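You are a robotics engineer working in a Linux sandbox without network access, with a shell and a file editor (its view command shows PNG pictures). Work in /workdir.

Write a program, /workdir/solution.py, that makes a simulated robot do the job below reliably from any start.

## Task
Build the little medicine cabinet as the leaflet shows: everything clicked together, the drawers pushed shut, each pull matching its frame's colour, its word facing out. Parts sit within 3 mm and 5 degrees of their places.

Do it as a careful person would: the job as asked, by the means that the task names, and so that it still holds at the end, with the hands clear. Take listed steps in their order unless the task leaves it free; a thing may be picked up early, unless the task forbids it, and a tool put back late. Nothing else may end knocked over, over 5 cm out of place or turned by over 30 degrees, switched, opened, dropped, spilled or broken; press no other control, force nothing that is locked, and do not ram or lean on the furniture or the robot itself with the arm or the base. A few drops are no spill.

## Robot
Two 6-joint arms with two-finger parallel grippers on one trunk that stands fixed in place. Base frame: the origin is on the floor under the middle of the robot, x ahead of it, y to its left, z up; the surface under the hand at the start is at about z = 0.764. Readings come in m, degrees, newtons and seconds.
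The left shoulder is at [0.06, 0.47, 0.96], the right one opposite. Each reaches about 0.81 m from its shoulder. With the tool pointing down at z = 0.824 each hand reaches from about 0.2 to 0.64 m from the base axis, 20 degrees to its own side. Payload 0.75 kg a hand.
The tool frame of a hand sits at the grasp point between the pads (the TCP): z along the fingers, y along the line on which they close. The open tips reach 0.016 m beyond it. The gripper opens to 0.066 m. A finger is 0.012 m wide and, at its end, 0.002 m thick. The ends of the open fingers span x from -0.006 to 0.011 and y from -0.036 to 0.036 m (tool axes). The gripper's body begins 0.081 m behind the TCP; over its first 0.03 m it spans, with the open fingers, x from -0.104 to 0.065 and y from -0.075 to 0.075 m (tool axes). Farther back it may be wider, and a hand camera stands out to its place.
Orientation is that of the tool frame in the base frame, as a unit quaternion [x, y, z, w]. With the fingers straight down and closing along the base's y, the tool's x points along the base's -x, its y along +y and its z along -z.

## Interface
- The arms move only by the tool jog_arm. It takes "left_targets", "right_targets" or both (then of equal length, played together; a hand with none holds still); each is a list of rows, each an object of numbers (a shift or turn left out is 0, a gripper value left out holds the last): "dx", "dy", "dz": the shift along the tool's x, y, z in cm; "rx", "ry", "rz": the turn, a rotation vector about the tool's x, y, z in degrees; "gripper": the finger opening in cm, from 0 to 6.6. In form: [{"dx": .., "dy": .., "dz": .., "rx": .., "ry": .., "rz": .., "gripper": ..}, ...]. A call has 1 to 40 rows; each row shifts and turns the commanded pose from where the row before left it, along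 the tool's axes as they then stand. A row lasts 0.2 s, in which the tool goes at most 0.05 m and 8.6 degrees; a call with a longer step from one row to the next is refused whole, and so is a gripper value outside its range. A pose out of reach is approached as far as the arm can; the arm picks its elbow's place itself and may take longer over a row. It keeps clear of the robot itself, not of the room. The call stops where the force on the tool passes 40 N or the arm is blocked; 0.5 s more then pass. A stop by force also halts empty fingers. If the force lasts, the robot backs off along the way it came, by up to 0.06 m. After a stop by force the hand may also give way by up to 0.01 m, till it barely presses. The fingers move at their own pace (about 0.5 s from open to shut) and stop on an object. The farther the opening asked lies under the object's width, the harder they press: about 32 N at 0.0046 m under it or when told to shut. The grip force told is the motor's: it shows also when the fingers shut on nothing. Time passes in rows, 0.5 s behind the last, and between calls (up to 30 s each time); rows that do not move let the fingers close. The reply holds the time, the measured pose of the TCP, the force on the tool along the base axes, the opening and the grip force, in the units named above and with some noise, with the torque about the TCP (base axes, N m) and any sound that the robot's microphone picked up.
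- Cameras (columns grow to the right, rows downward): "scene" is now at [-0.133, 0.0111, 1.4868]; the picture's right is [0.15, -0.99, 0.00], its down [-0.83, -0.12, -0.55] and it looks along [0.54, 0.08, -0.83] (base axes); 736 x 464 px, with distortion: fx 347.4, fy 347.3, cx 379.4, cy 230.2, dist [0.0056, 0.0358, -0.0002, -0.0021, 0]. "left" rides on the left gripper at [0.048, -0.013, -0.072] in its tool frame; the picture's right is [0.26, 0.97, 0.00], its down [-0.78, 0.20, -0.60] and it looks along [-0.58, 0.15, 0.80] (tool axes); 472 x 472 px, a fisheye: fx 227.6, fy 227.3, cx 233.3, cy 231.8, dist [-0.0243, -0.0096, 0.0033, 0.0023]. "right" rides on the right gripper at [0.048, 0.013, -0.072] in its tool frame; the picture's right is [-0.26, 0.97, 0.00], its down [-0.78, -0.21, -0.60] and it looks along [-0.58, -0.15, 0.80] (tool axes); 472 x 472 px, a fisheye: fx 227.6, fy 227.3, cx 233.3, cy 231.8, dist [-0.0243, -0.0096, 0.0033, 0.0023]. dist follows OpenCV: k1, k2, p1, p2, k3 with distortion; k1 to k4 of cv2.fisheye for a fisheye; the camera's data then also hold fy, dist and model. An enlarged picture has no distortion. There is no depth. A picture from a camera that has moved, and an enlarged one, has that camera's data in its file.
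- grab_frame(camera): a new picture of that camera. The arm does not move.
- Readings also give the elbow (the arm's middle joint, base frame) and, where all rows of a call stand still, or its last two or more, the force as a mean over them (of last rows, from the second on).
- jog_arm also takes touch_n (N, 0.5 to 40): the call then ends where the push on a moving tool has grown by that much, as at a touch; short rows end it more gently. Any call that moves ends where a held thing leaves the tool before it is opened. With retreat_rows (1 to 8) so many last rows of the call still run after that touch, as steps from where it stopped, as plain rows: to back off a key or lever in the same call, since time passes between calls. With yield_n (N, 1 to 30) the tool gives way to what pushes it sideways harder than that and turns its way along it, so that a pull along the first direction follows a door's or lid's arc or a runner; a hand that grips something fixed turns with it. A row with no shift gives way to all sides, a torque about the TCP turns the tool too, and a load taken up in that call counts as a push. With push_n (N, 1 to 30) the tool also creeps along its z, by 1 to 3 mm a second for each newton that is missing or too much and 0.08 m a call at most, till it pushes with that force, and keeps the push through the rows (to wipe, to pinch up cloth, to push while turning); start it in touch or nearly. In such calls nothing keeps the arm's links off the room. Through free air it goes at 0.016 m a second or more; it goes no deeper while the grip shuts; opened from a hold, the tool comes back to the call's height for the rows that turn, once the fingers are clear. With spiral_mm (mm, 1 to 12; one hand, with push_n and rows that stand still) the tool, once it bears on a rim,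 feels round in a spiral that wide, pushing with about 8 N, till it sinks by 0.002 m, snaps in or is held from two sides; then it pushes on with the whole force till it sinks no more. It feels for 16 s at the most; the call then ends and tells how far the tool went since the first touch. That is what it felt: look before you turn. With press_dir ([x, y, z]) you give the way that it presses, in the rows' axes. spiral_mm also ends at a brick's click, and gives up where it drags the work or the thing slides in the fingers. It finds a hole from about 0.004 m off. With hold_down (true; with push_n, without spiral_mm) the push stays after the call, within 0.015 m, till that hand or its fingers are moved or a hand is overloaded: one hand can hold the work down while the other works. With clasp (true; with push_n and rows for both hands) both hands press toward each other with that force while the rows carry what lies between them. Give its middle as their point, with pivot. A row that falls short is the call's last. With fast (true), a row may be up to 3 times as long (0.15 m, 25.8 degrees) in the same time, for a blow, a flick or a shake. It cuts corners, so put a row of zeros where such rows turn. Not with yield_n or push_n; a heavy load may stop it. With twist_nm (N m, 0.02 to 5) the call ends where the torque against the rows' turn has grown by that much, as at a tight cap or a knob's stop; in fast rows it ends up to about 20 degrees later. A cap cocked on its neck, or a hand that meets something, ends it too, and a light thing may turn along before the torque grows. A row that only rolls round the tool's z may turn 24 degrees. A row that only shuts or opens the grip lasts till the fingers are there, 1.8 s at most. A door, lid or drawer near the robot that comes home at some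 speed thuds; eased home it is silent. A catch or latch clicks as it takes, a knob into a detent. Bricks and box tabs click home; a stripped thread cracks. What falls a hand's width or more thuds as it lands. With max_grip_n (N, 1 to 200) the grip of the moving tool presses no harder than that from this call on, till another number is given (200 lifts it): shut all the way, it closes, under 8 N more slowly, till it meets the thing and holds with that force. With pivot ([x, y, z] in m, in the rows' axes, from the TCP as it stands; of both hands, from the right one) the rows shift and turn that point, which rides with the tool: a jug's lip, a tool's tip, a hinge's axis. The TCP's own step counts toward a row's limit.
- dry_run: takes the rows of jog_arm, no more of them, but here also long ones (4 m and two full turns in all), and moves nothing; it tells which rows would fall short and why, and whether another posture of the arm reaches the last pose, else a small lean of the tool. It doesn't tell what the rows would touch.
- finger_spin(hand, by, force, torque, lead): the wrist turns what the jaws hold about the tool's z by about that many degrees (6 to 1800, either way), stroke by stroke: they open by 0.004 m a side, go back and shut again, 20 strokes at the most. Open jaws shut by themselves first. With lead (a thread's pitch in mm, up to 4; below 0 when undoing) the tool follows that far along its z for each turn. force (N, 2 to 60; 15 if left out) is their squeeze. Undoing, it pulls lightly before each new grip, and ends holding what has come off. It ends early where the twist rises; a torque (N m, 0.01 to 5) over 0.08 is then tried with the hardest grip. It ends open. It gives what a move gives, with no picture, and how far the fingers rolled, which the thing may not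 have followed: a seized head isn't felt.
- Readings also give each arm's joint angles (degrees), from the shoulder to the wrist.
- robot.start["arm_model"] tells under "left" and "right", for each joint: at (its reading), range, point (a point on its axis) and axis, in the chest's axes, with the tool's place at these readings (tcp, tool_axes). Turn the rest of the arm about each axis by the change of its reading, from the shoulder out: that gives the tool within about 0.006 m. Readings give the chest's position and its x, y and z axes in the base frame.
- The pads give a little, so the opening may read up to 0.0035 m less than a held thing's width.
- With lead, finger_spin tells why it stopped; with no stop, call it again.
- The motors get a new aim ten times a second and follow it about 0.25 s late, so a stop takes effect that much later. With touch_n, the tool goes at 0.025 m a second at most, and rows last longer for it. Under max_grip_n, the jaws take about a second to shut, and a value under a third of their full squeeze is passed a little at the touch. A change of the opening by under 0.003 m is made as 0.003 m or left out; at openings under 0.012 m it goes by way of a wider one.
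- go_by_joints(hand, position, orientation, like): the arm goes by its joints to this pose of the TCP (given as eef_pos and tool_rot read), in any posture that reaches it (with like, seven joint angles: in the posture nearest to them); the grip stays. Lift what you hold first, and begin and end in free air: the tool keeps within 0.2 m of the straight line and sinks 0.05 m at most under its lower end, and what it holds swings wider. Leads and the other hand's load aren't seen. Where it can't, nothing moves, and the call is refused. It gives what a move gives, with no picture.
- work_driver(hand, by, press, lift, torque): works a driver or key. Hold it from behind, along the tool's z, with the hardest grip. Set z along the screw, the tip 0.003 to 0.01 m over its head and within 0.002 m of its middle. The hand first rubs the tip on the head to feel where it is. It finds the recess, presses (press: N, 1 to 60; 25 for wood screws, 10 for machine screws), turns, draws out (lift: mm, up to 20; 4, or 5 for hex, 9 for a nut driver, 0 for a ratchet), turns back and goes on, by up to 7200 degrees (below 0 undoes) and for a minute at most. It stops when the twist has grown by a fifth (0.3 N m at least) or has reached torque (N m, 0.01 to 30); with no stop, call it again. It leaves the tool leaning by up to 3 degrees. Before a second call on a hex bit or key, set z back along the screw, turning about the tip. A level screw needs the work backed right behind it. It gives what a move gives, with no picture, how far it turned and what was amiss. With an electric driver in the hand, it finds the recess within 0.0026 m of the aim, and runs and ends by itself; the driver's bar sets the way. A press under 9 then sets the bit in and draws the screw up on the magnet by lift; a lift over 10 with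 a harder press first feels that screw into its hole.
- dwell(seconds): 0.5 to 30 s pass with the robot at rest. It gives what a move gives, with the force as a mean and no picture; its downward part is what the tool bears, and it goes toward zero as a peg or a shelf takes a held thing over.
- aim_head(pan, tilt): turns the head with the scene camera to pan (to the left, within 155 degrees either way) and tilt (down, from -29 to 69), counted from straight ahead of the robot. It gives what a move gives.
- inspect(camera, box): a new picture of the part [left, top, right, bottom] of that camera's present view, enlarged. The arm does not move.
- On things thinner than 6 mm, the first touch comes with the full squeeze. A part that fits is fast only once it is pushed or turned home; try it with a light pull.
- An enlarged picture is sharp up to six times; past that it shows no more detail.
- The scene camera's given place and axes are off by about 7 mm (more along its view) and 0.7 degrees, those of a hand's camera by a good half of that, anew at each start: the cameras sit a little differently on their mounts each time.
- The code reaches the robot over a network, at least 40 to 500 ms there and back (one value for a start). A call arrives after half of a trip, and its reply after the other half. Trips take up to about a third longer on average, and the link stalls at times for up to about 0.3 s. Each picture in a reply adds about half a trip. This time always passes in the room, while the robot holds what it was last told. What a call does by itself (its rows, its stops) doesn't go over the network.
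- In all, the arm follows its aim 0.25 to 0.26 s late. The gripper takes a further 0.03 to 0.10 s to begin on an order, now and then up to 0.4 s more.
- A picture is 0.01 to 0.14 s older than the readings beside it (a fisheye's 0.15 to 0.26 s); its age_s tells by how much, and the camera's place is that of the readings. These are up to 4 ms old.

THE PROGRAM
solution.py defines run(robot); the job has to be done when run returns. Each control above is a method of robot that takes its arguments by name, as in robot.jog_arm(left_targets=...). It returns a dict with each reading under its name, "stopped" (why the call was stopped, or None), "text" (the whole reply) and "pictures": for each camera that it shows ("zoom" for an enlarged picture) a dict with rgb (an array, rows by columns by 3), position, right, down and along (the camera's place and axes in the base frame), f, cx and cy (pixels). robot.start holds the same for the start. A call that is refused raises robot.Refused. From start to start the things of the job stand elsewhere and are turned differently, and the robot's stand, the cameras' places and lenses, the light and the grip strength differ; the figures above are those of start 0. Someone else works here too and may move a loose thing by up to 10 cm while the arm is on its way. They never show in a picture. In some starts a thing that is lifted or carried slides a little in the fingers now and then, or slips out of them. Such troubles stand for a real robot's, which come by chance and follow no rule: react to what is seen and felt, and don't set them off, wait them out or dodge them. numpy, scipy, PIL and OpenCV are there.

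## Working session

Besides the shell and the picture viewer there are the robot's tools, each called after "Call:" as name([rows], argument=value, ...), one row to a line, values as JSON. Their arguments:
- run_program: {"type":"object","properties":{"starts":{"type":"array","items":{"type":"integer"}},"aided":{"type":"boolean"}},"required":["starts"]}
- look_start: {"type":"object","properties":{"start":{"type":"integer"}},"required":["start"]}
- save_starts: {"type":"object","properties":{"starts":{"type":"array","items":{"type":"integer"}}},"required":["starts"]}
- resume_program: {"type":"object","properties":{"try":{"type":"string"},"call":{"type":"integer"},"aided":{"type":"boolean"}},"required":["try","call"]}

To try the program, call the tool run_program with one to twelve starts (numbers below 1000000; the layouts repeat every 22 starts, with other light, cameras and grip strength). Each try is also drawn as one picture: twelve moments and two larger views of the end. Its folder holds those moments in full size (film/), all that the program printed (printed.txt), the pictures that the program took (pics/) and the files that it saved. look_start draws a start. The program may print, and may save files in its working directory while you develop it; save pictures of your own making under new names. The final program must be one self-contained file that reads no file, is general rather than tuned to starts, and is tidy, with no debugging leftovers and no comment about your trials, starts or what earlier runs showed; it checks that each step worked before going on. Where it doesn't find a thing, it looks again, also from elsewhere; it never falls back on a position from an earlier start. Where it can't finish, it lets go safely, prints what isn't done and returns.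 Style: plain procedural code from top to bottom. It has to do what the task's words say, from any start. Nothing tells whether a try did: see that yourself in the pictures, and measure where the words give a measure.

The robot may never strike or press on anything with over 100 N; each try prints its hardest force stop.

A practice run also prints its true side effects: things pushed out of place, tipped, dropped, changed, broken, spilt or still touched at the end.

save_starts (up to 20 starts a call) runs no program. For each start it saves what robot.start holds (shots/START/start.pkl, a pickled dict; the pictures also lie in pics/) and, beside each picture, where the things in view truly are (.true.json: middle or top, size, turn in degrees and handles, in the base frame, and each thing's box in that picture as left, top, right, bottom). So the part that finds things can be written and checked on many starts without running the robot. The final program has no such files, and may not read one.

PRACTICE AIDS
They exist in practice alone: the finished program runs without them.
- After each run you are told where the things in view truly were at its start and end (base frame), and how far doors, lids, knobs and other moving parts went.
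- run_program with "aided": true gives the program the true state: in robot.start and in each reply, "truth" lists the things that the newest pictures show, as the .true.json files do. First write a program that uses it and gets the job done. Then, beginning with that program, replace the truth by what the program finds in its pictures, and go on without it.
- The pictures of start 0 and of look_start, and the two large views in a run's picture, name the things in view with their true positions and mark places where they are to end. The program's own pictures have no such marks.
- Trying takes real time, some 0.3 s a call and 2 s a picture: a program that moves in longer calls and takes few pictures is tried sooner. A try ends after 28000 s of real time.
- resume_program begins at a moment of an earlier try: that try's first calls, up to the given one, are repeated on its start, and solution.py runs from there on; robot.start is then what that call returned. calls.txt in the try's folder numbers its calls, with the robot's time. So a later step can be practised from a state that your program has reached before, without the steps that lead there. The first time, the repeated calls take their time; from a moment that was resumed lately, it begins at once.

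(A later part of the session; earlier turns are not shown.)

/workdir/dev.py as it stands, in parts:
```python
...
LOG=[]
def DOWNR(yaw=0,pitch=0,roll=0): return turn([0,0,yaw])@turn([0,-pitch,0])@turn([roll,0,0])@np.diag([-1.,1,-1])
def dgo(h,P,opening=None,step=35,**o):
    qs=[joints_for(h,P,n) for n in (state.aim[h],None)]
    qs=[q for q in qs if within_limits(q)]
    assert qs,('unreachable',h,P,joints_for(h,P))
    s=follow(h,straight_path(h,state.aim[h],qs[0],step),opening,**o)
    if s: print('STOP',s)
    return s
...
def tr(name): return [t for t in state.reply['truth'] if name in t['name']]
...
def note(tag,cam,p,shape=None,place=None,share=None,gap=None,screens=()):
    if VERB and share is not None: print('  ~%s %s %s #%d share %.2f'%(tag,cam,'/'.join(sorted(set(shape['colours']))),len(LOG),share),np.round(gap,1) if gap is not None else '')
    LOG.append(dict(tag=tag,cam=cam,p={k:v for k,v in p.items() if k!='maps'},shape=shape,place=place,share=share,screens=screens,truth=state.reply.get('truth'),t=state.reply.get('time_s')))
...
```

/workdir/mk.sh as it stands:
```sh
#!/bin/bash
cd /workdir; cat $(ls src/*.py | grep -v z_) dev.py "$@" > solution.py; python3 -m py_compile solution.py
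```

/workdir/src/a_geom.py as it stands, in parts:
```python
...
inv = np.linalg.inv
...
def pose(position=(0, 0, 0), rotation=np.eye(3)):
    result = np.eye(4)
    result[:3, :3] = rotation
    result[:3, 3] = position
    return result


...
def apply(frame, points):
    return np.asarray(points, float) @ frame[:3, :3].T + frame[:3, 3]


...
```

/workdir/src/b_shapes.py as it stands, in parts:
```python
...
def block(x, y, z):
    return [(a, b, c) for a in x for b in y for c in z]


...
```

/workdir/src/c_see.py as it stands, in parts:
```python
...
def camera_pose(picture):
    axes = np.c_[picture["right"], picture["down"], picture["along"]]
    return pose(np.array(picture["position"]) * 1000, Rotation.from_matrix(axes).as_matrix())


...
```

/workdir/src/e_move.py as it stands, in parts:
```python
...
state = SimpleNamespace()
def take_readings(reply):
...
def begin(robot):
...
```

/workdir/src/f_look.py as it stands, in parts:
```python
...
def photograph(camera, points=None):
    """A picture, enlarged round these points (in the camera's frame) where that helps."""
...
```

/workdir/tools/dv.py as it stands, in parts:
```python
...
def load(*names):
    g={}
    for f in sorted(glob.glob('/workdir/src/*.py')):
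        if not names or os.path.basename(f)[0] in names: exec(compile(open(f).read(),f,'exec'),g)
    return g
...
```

```bash
cd /workdir && cat dev.py e6.py && cat tools/show.py tools/dv.py tools/mont.py
```

```text
import pickle as _pk
np.set_printoptions(precision=2,suppress=True,linewidth=170)
LOG=[]
def DOWNR(yaw=0,pitch=0,roll=0): return turn([0,0,yaw])@turn([0,-pitch,0])@turn([roll,0,0])@np.diag([-1.,1,-1])
def dgo(h,P,opening=None,step=35,**o):
    qs=[joints_for(h,P,n) for n in (state.aim[h],None)]
    qs=[q for q in qs if within_limits(q)]
    assert qs,('unreachable',h,P,joints_for(h,P))
    s=follow(h,straight_path(h,state.aim[h],qs[0],step),opening,**o)
    if s: print('STOP',s)
    return s
def extra(r=None):
    r=r or state.reply
    return ' | '.join(l for l in r['text'].split('\n') if not l.startswith(('time_s','left_','right_','chest','head pan','left joints allow','right joints allow')))
def dpic(c,tag='',box=None):
    r=state.robot.inspect(camera=c,box=[int(round(b)) for b in box]) if box is not None else state.robot.grab_frame(camera=c)
    take_readings(r);p=r['pictures']['zoom' if box is not None else c];state.truth=r.get('truth')
    LOG.append(dict(tag=tag,cam=c,p=dict(p),truth=r.get('truth'),read={h:state.read[h].copy() for h in state.read},aim={h:state.aim[h].copy() for h in state.aim},gap=dict(state.gap)))
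    return p
def dcams():
    state.raw={c:dpic(c) for c in('left','right','scene')}
    state.mount={h:inv(state.read[h])@camera_pose(state.raw[h]) for h in SHOULDER}
def dzoom(c,P,size,tag=''):
    p=state.raw[c];C=camera_pose(p) if c=='scene' else state.read[c]@state.mount[c]
    Pc=apply(inv(C),P);u,v=project(p,Pc);h=max(8,size/2*p['f']/norm(Pc));H,W=p['rgb'].shape[:2]
    return dpic(c,tag,[max(0,u-h*W/H),max(0,v-h),min(W,u+h*W/H),min(H,v+h)])
def dview(h,P,dist,R,size,tag='',opening=None):
    m=state.mount[h];P=np.array(P,float)
    dgo(h,pose(P-R@m[:3,2]*dist-R@m[:3,3],R),opening);return dzoom(h,P,size,tag)
def tr(name): return [t for t in state.reply['truth'] if name in t['name']]
def tp(*names):
    for n in names:
        for t in tr(n): print('   ',t['name'],t['centre'],t['yaw'],t['tilt'])
def dshow(h,tag=''): print(tag,'t=%.1f'%state.reply.get('time_s',-1),state.read[h][:3,3],'dq',joints_read(h)-state.aim[h],'F',state.force[h],'gap %.1f'%state.gap[h],extra())
def dend():
    _pk.dump(LOG,open('log.pkl','wb'));print(' '*1500)
def run(robot):
    try: main(robot)
    except Exception:
        import traceback;traceback.print_exc();print(traceback.format_exc()[-900:])
    dend()
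VERB=True
def note(tag,cam,p,shape=None,place=None,share=None,gap=None,screens=()):
    if VERB and share is not None: print('  ~%s %s %s #%d share %.2f'%(tag,cam,'/'.join(sorted(set(shape['colours']))),len(LOG),share),np.round(gap,1) if gap is not None else '')
    LOG.append(dict(tag=tag,cam=cam,p={k:v for k,v in p.items() if k!='maps'},shape=shape,place=place,share=share,screens=screens,truth=state.reply.get('truth'),t=state.reply.get('time_s')))
def tpose(t):
    "true pose of a part in my part frames (upright parts; pulls lying word down or upright)"
    c=np.array(t['centre'])*1000;n=t['name'];R=turn([0,0,t['yaw']+90])
    if 'pull' in n:
        return pose(c,R)@(spin([0,-90,0]) if t['tilt']>45 else np.eye(4))@shift(0,0,-10.5)
    off={'frame':(0,0,28 if 'blue' in n else 27.5),'top':(0,0,-5.5),'drawer':(-43.5,0,-21),'handle':(0,0,-21)}[n.split()[-1]]
    return pose(c,R)@pose(off)
def ggo(h,P,opening=None,step=35,still=0,**o):
    q=joints_to(h,P);assert q is not None,('unreachable',h,P,joints_for(h,P))
    s=follow(h,straight_path(h,state.aim[h],q,step)+[q]*still,opening,**o)
    if s: print('STOP',s[:150])
    return s
def garrive(h,P,up=Z*20,n=3,tol=0.6):
    "run-up along -up, corrected on readings"
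    q=joints_to(h,P);d=joints_to(h,pose(up)@P,q)-q;d=np.where(np.abs(d)>1.5,d,np.sign(d+1e-9)*1.5)
    lag=-np.sign(d)*0
    for i in range(n):
        a=q-lag
        follow(h,straight_path(h,state.aim[h],a+d)+joint_path(h,a+d,a,angle=0.8)+[a])
        e=joints_read(h)-q;lag=lag+e;g=(tool(h)-P)[:3,3]
        if norm(g-unit(up)*(g@unit(up)))<tol and norm(g)<1.5: break
    print('  arrive',i+1,g)
    return lag
def glide(h,delta,step=3,**o):
    a=true_tool(h,state.aim[h]);q=joints_to(h,pose(delta)@a)
    s=follow(h,straight_path(h,state.aim[h],q,step),**o)
    if s: print('STOP',s[:200])
    return s
def dcal(h,parts,poses):
    whole=join(parts)
    for i,P in enumerate(poses):
        ggo(h,P,still=1)
        if i==0: find_mount(h)
        p=photograph(h);W,share=look(h,whole,np.eye(4),(20,4) if i==0 else (6,1.5),picture=p,trust=(30,6))
        learn_errors(h,p,inv(W)@eye(h,p))
    print('errors',h,state.errors[h])
def dsave(name):
    _pk.dump({k:v for k,v in vars(state).items() if k not in('robot','reply')},open(name,'wb'))
def press(h,n=30):
    for f in(5,10,15,20,25,30):
        s=follow(h,[state.aim[h]]*8,push_n=f);dshow(h,'push %d'%f)
        if 'click' in state.reply['text']: break
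def main(robot):
    begin(robot);h='left'
    SH={'blue drawer frame':frame_shape('blue'),'green drawer frame':frame_shape('green'),'yellow drawer frame':frame_shape('yellow'),'cabinet top':top_shape(),'small drawer':drawer_shape()}
    dgo('right',pose((350,-280,1050),DOWNR()))
    take_readings(robot.aim_head(pan=14,tilt=45));state.lens['scene']=photograph('scene')
    parts=[(SH[t['name']],tpose(t)) for t in state.reply['truth'] if t['name'] in SH]
    dcal(h,parts,[pose((330,330,940),DOWNR(0,-10)),pose((400,200,930),DOWNR(70,0)),pose((420,330,930),DOWNR(-100,0)),pose((250,200,920),DOWNR(0,25))])
    gr=SH['green drawer frame'];bl=SH['blue drawer frame']
    W=tpose(tr('green drawer frame')[0]);B=tpose(tr('blue drawer frame')[0])
    G=pose((3.5,54,-8),DOWNR())
    ggo(h,shift(z=50)@W@G,30,still=1);W,_=look(h,gr,W,(4,1.5))
    garrive(h,W@G,Z*35);set_grip(h,0);dshow(h,'gripped')
    glide(h,Z*90,20);glide(h,Z*0)
    Hd,_=look(h,gr,tool(h)@inv(G),(3,3));G=inv(Hd)@tool(h);tp('green drawer frame');print(Hd[:3,3],turn_vector(Hd))
    ggo(h,B@shift(0,0,50+40)@G,still=1);B,_=look(h,bl,B,(5,2),[(gr,tool(h)@inv(G))]);tp('blue drawer frame')
    garrive(h,B@shift(0,0,50+10)@G);photograph('scene',around(bl,inv(camera_pose(state.lens['scene']))@B@shift(z=25),20))
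    p=photograph(h);B,_=look(h,bl,B,(2,1),[(gr,tool(h)@inv(G))],p);Hd,_=look(h,gr,tool(h)@inv(G),(2,1),picture=p);G=inv(Hd)@tool(h)
    print('rel',gap_between(B,Hd))
    for i in range(8):
        glide(h,-Z*2,1);dshow(h,'down');print('   rel',gap_between(B,tool(h)@inv(G)))
    set_grip(h,20);glide(h,Z*50,20);tp('drawer frame')
    photograph('scene',around(bl,inv(camera_pose(state.lens['scene']))@B@shift(z=25),20))
    set_grip(h,0)
    P=B@pose((3.5,0,50-46.5+16+4),DOWNR());ggo(h,shift(z=70)@P);garrive(h,P,n=2)
    press(h)
    photograph('scene',around(bl,inv(camera_pose(state.lens['scene']))@B@shift(z=25),20));tp('drawer frame')
import sys;sys.path.insert(0,'tools')
from dv import *
g=load()
run=glob.glob(f'runs/{sys.argv[1]}_*')[0] if '/' not in sys.argv[1] else sys.argv[1];L=pickle.load(open(run+'/log.pkl','rb'))
ims=[]
for a in sys.argv[4:]:
    raw=a.endswith('r');i=int(a.rstrip('r'));r=L[i]
    im=np.ascontiguousarray(r['p']['rgb'][...,::-1]) if raw or r.get('shape') is None else draw(g,r['p'],r['shape'],r['place'],r['screens'])
    im=im.copy()
    if len(sys.argv)>6: im=np.ascontiguousarray(sq(im))
    cv2.putText(im,f"#{i} {r['tag']}",(3,14),0,0.55,(0,255,255),1);ims.append(im)
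mont(ims,'out/a.png',int(sys.argv[2]),float(sys.argv[3]))
import sys,glob,pickle,json,os
sys.path.insert(0,'/workdir/tools')
from mont import mont
def load(*names):
    g={}
    for f in sorted(glob.glob('/workdir/src/*.py')):
        if not names or os.path.basename(f)[0] in names: exec(compile(open(f).read(),f,'exec'),g)
    return g
import numpy as np,cv2
def draw(g,p,sh,P,screens=(),im=None,z=1):
    if im is None:
        im=np.ascontiguousarray(p['rgb'][...,::-1]).copy()
        if z!=1: im=cv2.resize(im,None,fx=z,fy=z,interpolation=cv2.INTER_CUBIC)
    f=g['edge_evidence'](p,sh,P,screens,3)
    if f is None: return im
    for u,e in zip(f[3],f[1]):
        u=(u+0.5)*z-0.5
        cv2.circle(im,(int(round(u[0]*8)),int(round(u[1]*8))),7,(255,0,255) if e[2:5].max()>0.2 else (0,0,0),-1,cv2.LINE_AA,3)
    return im
def sq(im): return im if im.shape[1]<=im.shape[0] else im[:,(im.shape[1]-im.shape[0])//2:(im.shape[1]+im.shape[0])//2]
import sys,cv2,numpy as np
def mont(files,out,cols=2,scale=1.0):
    ims=[cv2.imread(f) if isinstance(f,str) else f for f in files]
    if scale!=1: ims=[cv2.resize(i,None,fx=scale,fy=scale,interpolation=cv2.INTER_CUBIC if scale>1 else cv2.INTER_AREA) for i in ims]
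    h=max(i.shape[0] for i in ims); w=max(i.shape[1] for i in ims)
    rows=(len(ims)+cols-1)//cols
    M=np.zeros((rows*h,cols*w,3),np.uint8)
    for k,i in enumerate(ims):
        y,x=(k//cols)*h,(k%cols)*w
        M[y:y+i.shape[0],x:x+i.shape[1]]=i
        if isinstance(files[k],str): cv2.putText(M,'/'.join(files[k].split('/')[-1:]),(x+3,y+12),0,0.4,(0,255,255),1)
    cv2.imwrite(out,M)
if __name__=='__main__':
    mont(sys.argv[4:],sys.argv[1],int(sys.argv[2]),float(sys.argv[3]))
```

```bash
cd /workdir && cat runs/011_start3/printed.txt | cut -c1-220 | head -70; python3 tools/show.py 011 3 1 5 6 7 8 9 10; ls runs/011_start3 runs/011_start3/pics
```

```text
  ~mount left black #0 share 0.97 [ 0.9  0.7 -2.9  0.1 -0.  -0.1]
  ~look left blue/green/white/yellow #1 share 0.63 [-27.4 -21.8  17.8  -0.8   2.2   1.6]
  ~look left blue/green/white/yellow #2 share 0.67 [ 10.1 -11.3   0.5  -0.9  -0.8  -0.3]
  ~look left blue/green/white/yellow #3 share 0.75 [-7.2 15.9 -2.6  1.   0.4 -0. ]
  ~look left blue/green/white/yellow #4 share 0.62 [ -9.3 -14.5   8.4  -1.1   0.6  -0.3]
errors left [-0.14  0.21 -0.59  1.8  -0.74  0.64 -7.17 -4.26 -1.03]
  ~look left green #5 share 0.86 [-2.7  1.  -0.2 -0.2  0.6 -0.1]
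  arrive 3 [ 1.56 -1.16  0.74]
gripped t=44.1 [508.  423.9 819.3] dq [-0.05 -0.48 -0.26 -0.15  0.03 -0.27] F [ 1.8 -0.2  3.9] gap 3.0 
  ~look left green #6 share 0.78 [-0.4  0.5  0.  -1.1  0.2  0.4]
    green drawer frame [0.497, 0.368, 0.875] -91.0 2
[495.91 369.93 900.71] [-1.09  2.45 -0.25]
  ~look left blue #7 share 0.00 [ 0.  0. -0. -0. -0. -0.]
    blue drawer frame [0.445, 0.22, 0.801] -90.0 0
  arrive 2 [-0.04  0.35 -0.54]
  ~look left blue #8 share 0.00 [-0.  0.  0. -0.  0. -0.]
  ~look left green #9 share 0.69 [-0.5  0.3  0.2  0.3 -0.  -0.3]
rel [-0.45  0.62 59.54  0.41  0.03 -0.2 ]
down t=54.3 [449.2 276.5 880.1] dq [ 0.22 -0.36 -0.55 -0.15  0.42  0.17] F [0.4 0.4 2. ] gap 3.0 
   rel [-0.45  0.51 58.34  0.41  0.03 -0.2 ]
down t=55.3 [448.3 276.9 877.3] dq [ 0.21 -0.46 -0.22 -0.15  0.19  0.18] F [ 1.  -1.1  2.1] gap 3.0 
   rel [-1.36  0.88 55.54  0.4   0.03 -0.22]
down t=56.3 [448.7 276.6 875. ] dq [ 0.2  -0.35 -0.33 -0.16  0.19  0.18] F [ 0.8 -0.1  2.4] gap 3.0 
   rel [-0.97  0.56 53.23  0.39  0.03 -0.23]
down t=57.3 [448.3 276.3 873.6] dq [ 0.14 -0.44 -0.3  -0.17  0.26  0.02] F [-0.4  0.5  3.3] gap 3.0 
   rel [-1.27  0.24 51.83  0.39  0.03 -0.12]
down t=58.3 [449.  276.2 872.5] dq [ 0.15 -0.47 -0.45 -0.11  0.33  0.01] F [1.3 0.6 3.2] gap 3.0 
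   rel [-0.59  0.12 50.73  0.39 -0.08 -0.13]
down t=59.3 [448.9 276.1 871.8] dq [ 0.11 -0.66 -0.42 -0.06  0.39  0.07] F [-1.8  1.8  6.1] gap 3.0 
   rel [-0.81  0.01 50.04  0.38 -0.2  -0.25]
down t=60.3 [449.6 276.3 871.1] dq [ 0.24 -0.81 -0.46 -0.23  0.37  0.29] F [0.9 1.8 9. ] gap 3.0 
   rel [-0.15  0.25 49.53  0.16 -0.31 -0.26]
down t=61.3 [449.8 276.4 870.9] dq [ 0.24 -1.01 -0.51 -0.18  0.52  0.27] F [ 0.7  0.8 14.3] gap 3.0 
   rel [ 0.03  0.34 49.34  0.16 -0.42 -0.26]
    blue drawer frame [0.446, 0.219, 0.801] -90.0 0
    green drawer frame [0.446, 0.219, 0.853] -91.0 0
    yellow drawer frame [0.505, 0.515, 0.8] -90.0 0
  arrive 2 [-0.42  0.16 -0.17]
push 5 t=72.7 [448.6 223.2 849.7] dq [-0.04 -0.32 -0.06  0.42 -0.39 -0.22] F [0.4 2.4 6.7] gap 0.0 heard: snap
push 10 t=74.9 [448.8 223.  849.6] dq [-0.03 -0.36  0.03  0.38 -0.6  -0.19] F [ 1.   0.1 12.3] gap 0.0 
push 15 t=77.1 [449.8 222.5 849.4] dq [ 0.01 -0.34  0.03  0.29 -0.94  0.01] F [-0.8  1.7 15.7] gap 0.0 
push 20 t=79.3 [450.9 221.4 849.5] dq [-0.03 -0.33  0.01  0.27 -1.33 -0.02] F [-2.1  2.2 21.4] gap 0.0 
push 25 t=81.5 [452.1 220.6 849.5] dq [-0.02 -0.43  0.17  0.21 -1.97  0.04] F [-2.7  3.3 27.9] gap 0.0 
push 30 t=83.8 [453.7 219.7 849.6] dq [-0.01 -0.37  0.05  0.19 -2.32  0.07] F [-4.2  4.3 32.9] gap 0.0 
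    blue drawer frame [0.452, 0.215, 0.801] -91.0 0
    green drawer frame [0.452, 0.215, 0.852] -91.0 0
    yellow drawer frame [0.505, 0.515, 0.8] -90.0 0
                                                                                                                                                                                                                            
runs/011_start3:
calls.txt
film
film.png
log.pkl
pics
printed.txt
solution.py

runs/011_start3/pics:
000_left.json
000_left.png
000_right.json
000_right.png
000_scene.json
000_scene.png
003_scene.json
003_scene.png
005_zoom.json
005_zoom.png
006_left.json
006_left.png
009_left.json
009_left.png
012_left.json
012_left.png
015_left.json
015_left.png
018_zoom.json
018_zoom.png
027_zoom.json
027_zoom.png
029_zoom.json
029_zoom.png
033_zoom.json
033_zoom.png
034_left.json
034_left.png
047_zoom.json
047_zoom.png
061_zoom.json
061_zoom.pngTraceback (most recent call last):
  File "/workdir/tools/show.py", line 7, in <module>
    raw=a.endswith('r');i=int(a.rstrip('r'));r=L[i]
                                               ~^^^
IndexError: list index out of range
```

View /workdir/out/a.png

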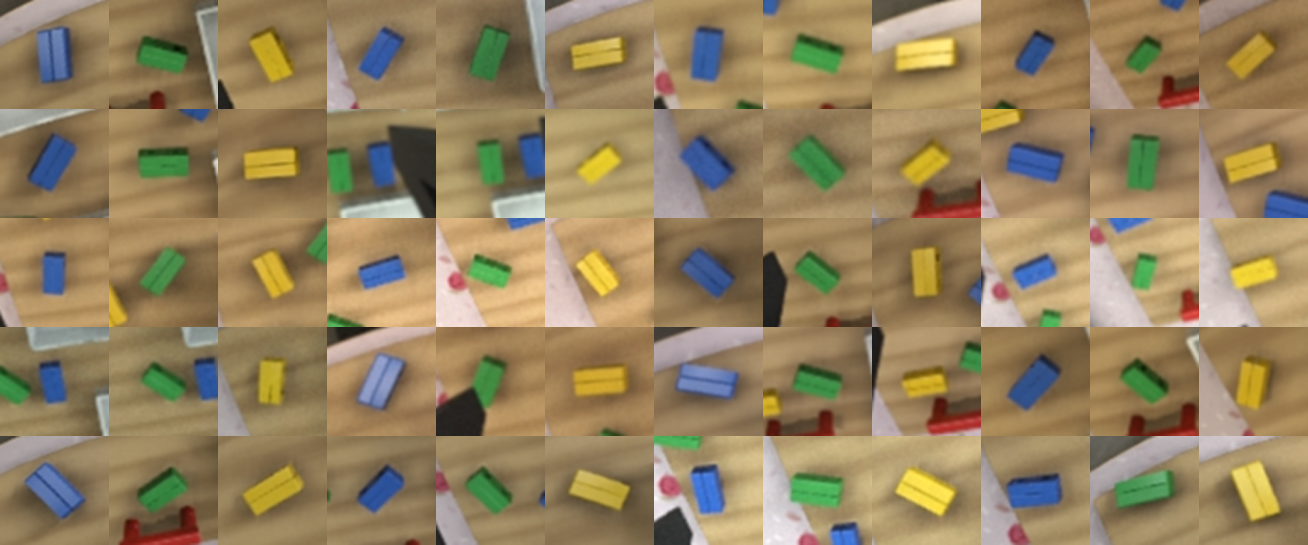

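View /workdir/start0/pics/000_scene.png

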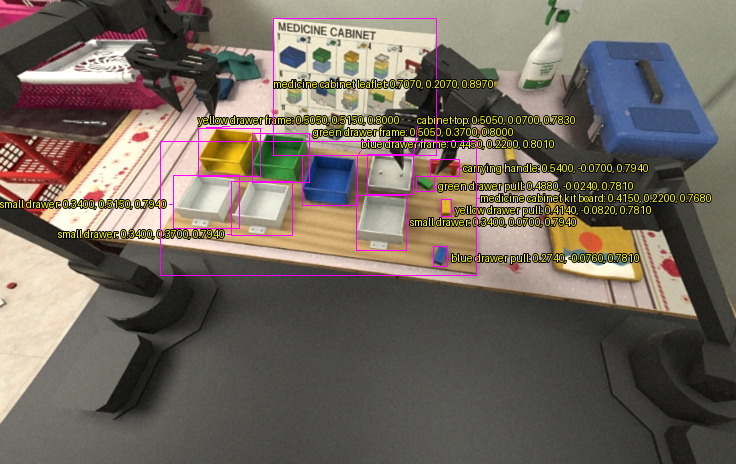

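```bash
cd /workdir && python3 tools/mont.py out/a.png 3 1 runs/011_start3/pics/{018_zoom,027_zoom,029_zoom,034_left,033_zoom,047_zoom}.png
```

```text
(no output)
```

View /workdir/out/a.png

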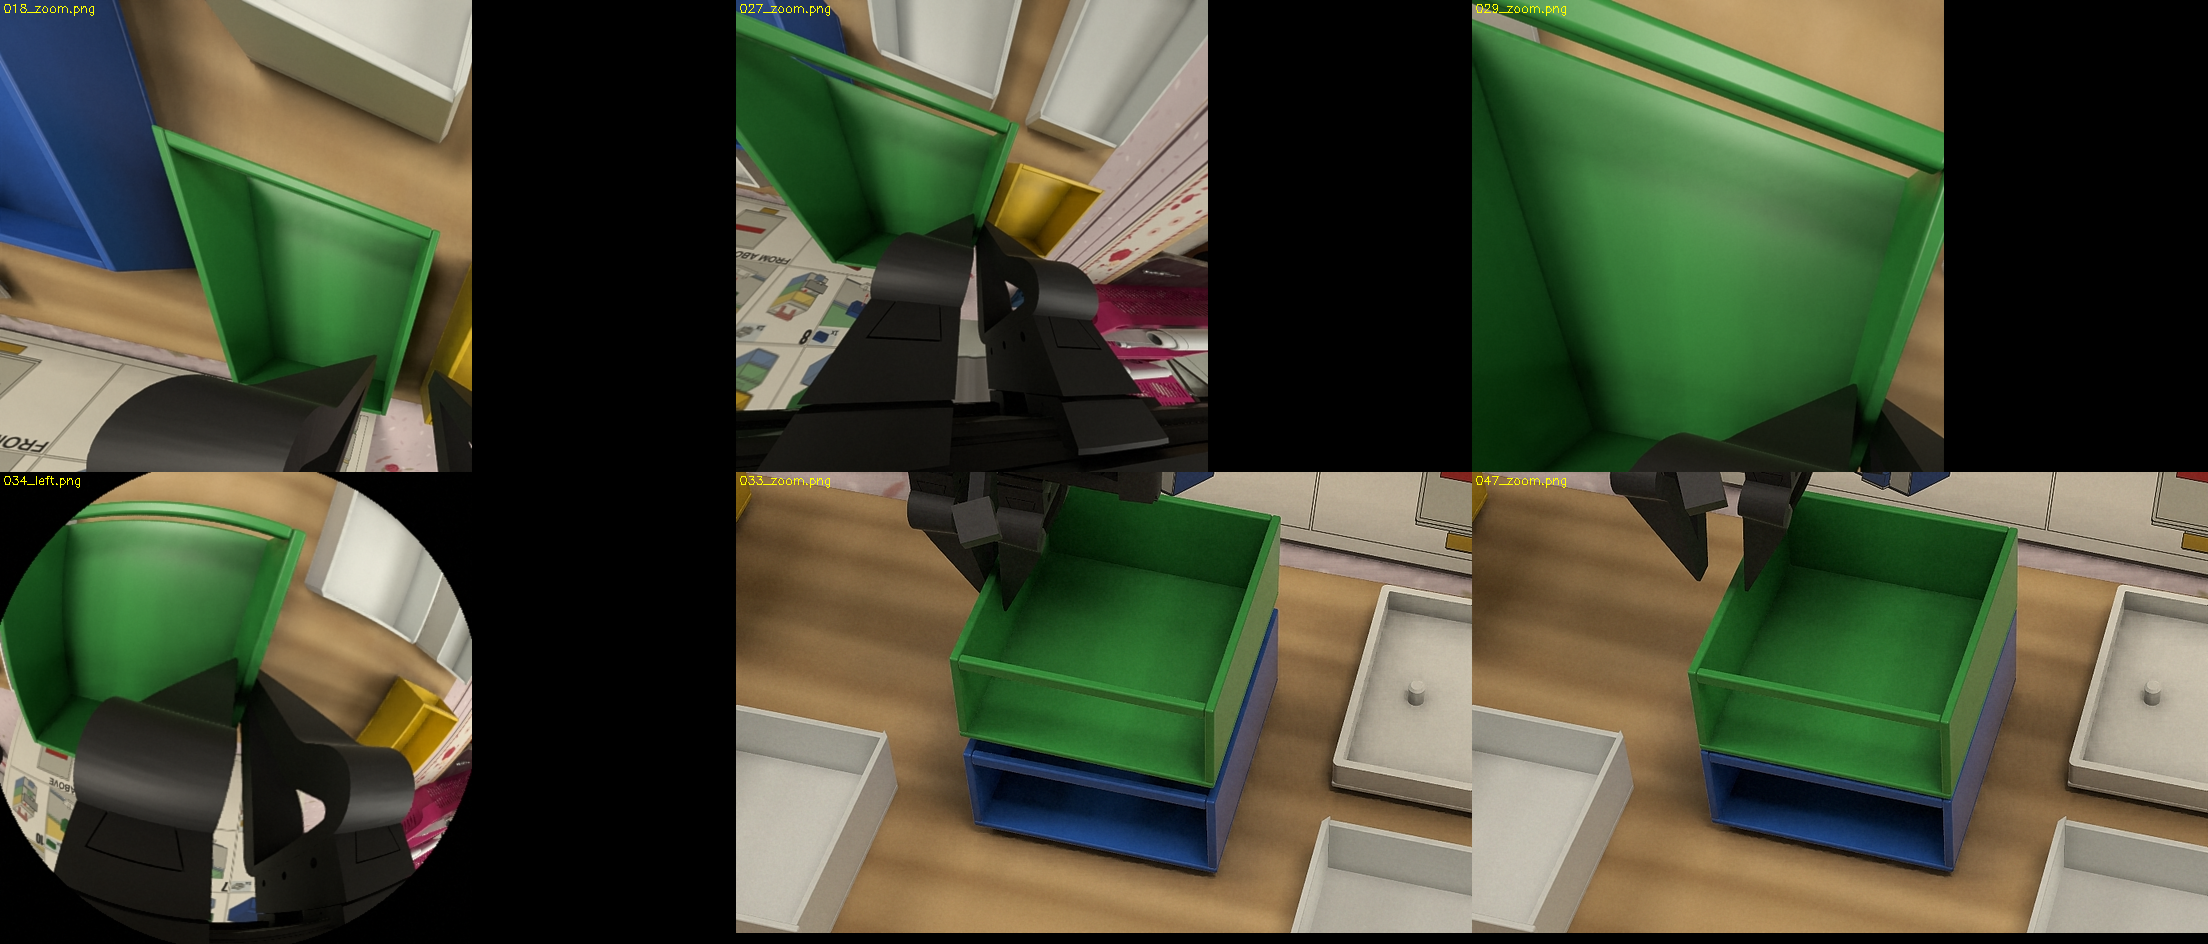

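```bash
cd /workdir
cat > e7.py <<'E'
def main(robot):
    begin(robot)
    for h,s in(('left',1),('right',-1)):
        dgo(h,pose(state.read[h][:3,3]*(1,1,0)+(0,0,1080),DOWNR()));dgo(h,pose((300,470*s,1080),DOWNR()))
    take_readings(robot.aim_head(pan=14,tilt=50));p=state.lens['scene']=photograph('scene');note('raw','scene',p)
    C=inv(camera_pose(p));T=[t for t in state.reply['truth'] if 'leaflet' not in t['name']]
    b=tr('board')[0];c=np.array(b['centre'])*1000
    note('wide','scene',photograph('scene',apply(C,c+np.array(block((-190,190),(-400,400),(0,60))))))
    for t in T:
        if 'board' in t['name']: continue
        r=np.array(t['size']).max()*500+20
        note(t['name'],'scene',photograph('scene',apply(C,np.array(t['centre'])*1000+np.array(block((-r,r),(-r,r),(-25,25))))));LOG[-1]['it']=t
    print(len(T))
E
./mk.sh e7.py; python3 - <<'E'
import json
for t in json.load(open('/workdir/shots/3/pics/000_scene.true.json'))[:20] if isinstance(json.load(open('/workdir/shots/3/pics/000_scene.true.json')),list) else [json.load(open('/workdir/shots/3/pics/000_scene.true.json'))]: print(t)
E
```

```text
{'time_s': 0.0, 'things': [{'name': 'blue drawer frame', 'centre': [0.445, 0.22, 0.801], 'size': [0.112, 0.116, 0.056], 'yaw': -90.0, 'tilt': 0, 'foot_top_z': [0.773, 0.829], 'box': [367, 184, 427, 243]}, {'name': 'small drawer', 'centre': [0.34, 0.515, 0.794], 'size': [0.11, 0.133, 0.042], 'yaw': -90.0, 'tilt': 0, 'foot_top_z': [0.773, 0.815], 'box': [240, 184, 303, 238]}, {'name': 'small drawer', 'centre': [0.34, 0.37, 0.794], 'size': [0.11, 0.133, 0.042], 'yaw': -90.0, 'tilt': 0, 'foot_top_z': [0.773, 0.815], 'box': [292, 200, 354, 257]}, {'name': 'small drawer', 'centre': [0.34, 0.07, 0.794], 'size': [0.11, 0.133, 0.042], 'yaw': -90.0, 'tilt': 0, 'foot_top_z':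 [0.773, 0.815], 'box': [413, 236, 475, 301]}, {'name': 'green drawer frame', 'centre': [0.505, 0.37, 0.8], 'size': [0.112, 0.116, 0.055], 'yaw': -90.0, 'tilt': 0, 'foot_top_z': [0.773, 0.828], 'box': [322, 156, 380, 208]}, {'name': 'yellow drawer frame', 'centre': [0.505, 0.515, 0.8], 'size': [0.112, 0.116, 0.055], 'yaw': -90.0, 'tilt': 0, 'foot_top_z': [0.773, 0.828], 'box': [272, 143, 332, 193]}, {'name': 'cabinet top', 'centre': [0.505, 0.07, 0.783], 'size': [0.112, 0.116, 0.021], 'yaw': -90.0, 'tilt': 0, 'foot_top_z': [0.773, 0.794], 'box': [434, 195, 489, 244]}, {'name': 'carrying handle', 'centre': [0.54, -0.07, 0.794], 'size': [0.076, 0.016, 0.042], 'yaw': -90.0, 'tilt': 0, 'foot_top_z': [0.773, 0.815], 'box': [506, 211, 542, 233]}, {'name': 'blue drawer pull', 'centre': [0.419, -0.043, 0.781], 'size': [0.042, 0.016, 0.021], 'yaw': -48.0, 'tilt': 90, 'foot_top_z': [0.773, 0.789], 'box': [490, 252, 511, 267]}, {'name': 'green drawer pull', 'centre': [0.487, -0.108, 0.781], 'size': [0.042, 0.016, 0.021], 'yaw': -54.0, 'tilt': 90, 'foot_top_z': [0.773, 0.789], 'box': [523, 239, 545, 253]}, {'name': 'yellow drawer pull', 'centre': [0.283, -0.094, 0.781], 'size': [0.042, 0.016, 0.021], 'yaw': 108.0, 'tilt': 90, 'foot_top_z': [0.773, 0.789], 'box': [502, 313, 525, 327]}, {'name': 'medicine cabinet kit board', 'centre': [0.415, 0.22, 0.768], 'size': [0.76, 0.34, 0.009], 'yaw': -90.0, 'tilt': 0, 'foot_top_z': [0.764, 0.773], 'box': [222, 161, 560, 351]}, {'name': 'medicine cabinet leaflet', 'centre': [0.703, 0.21, 0.897], 'size': [0.42, 0.193, 0.265], 'yaw': -92.0, 'tilt': 0, 'foot_top_z': [0.764, 1.029], 'box': [352, 47, 538, 204]}]}
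```

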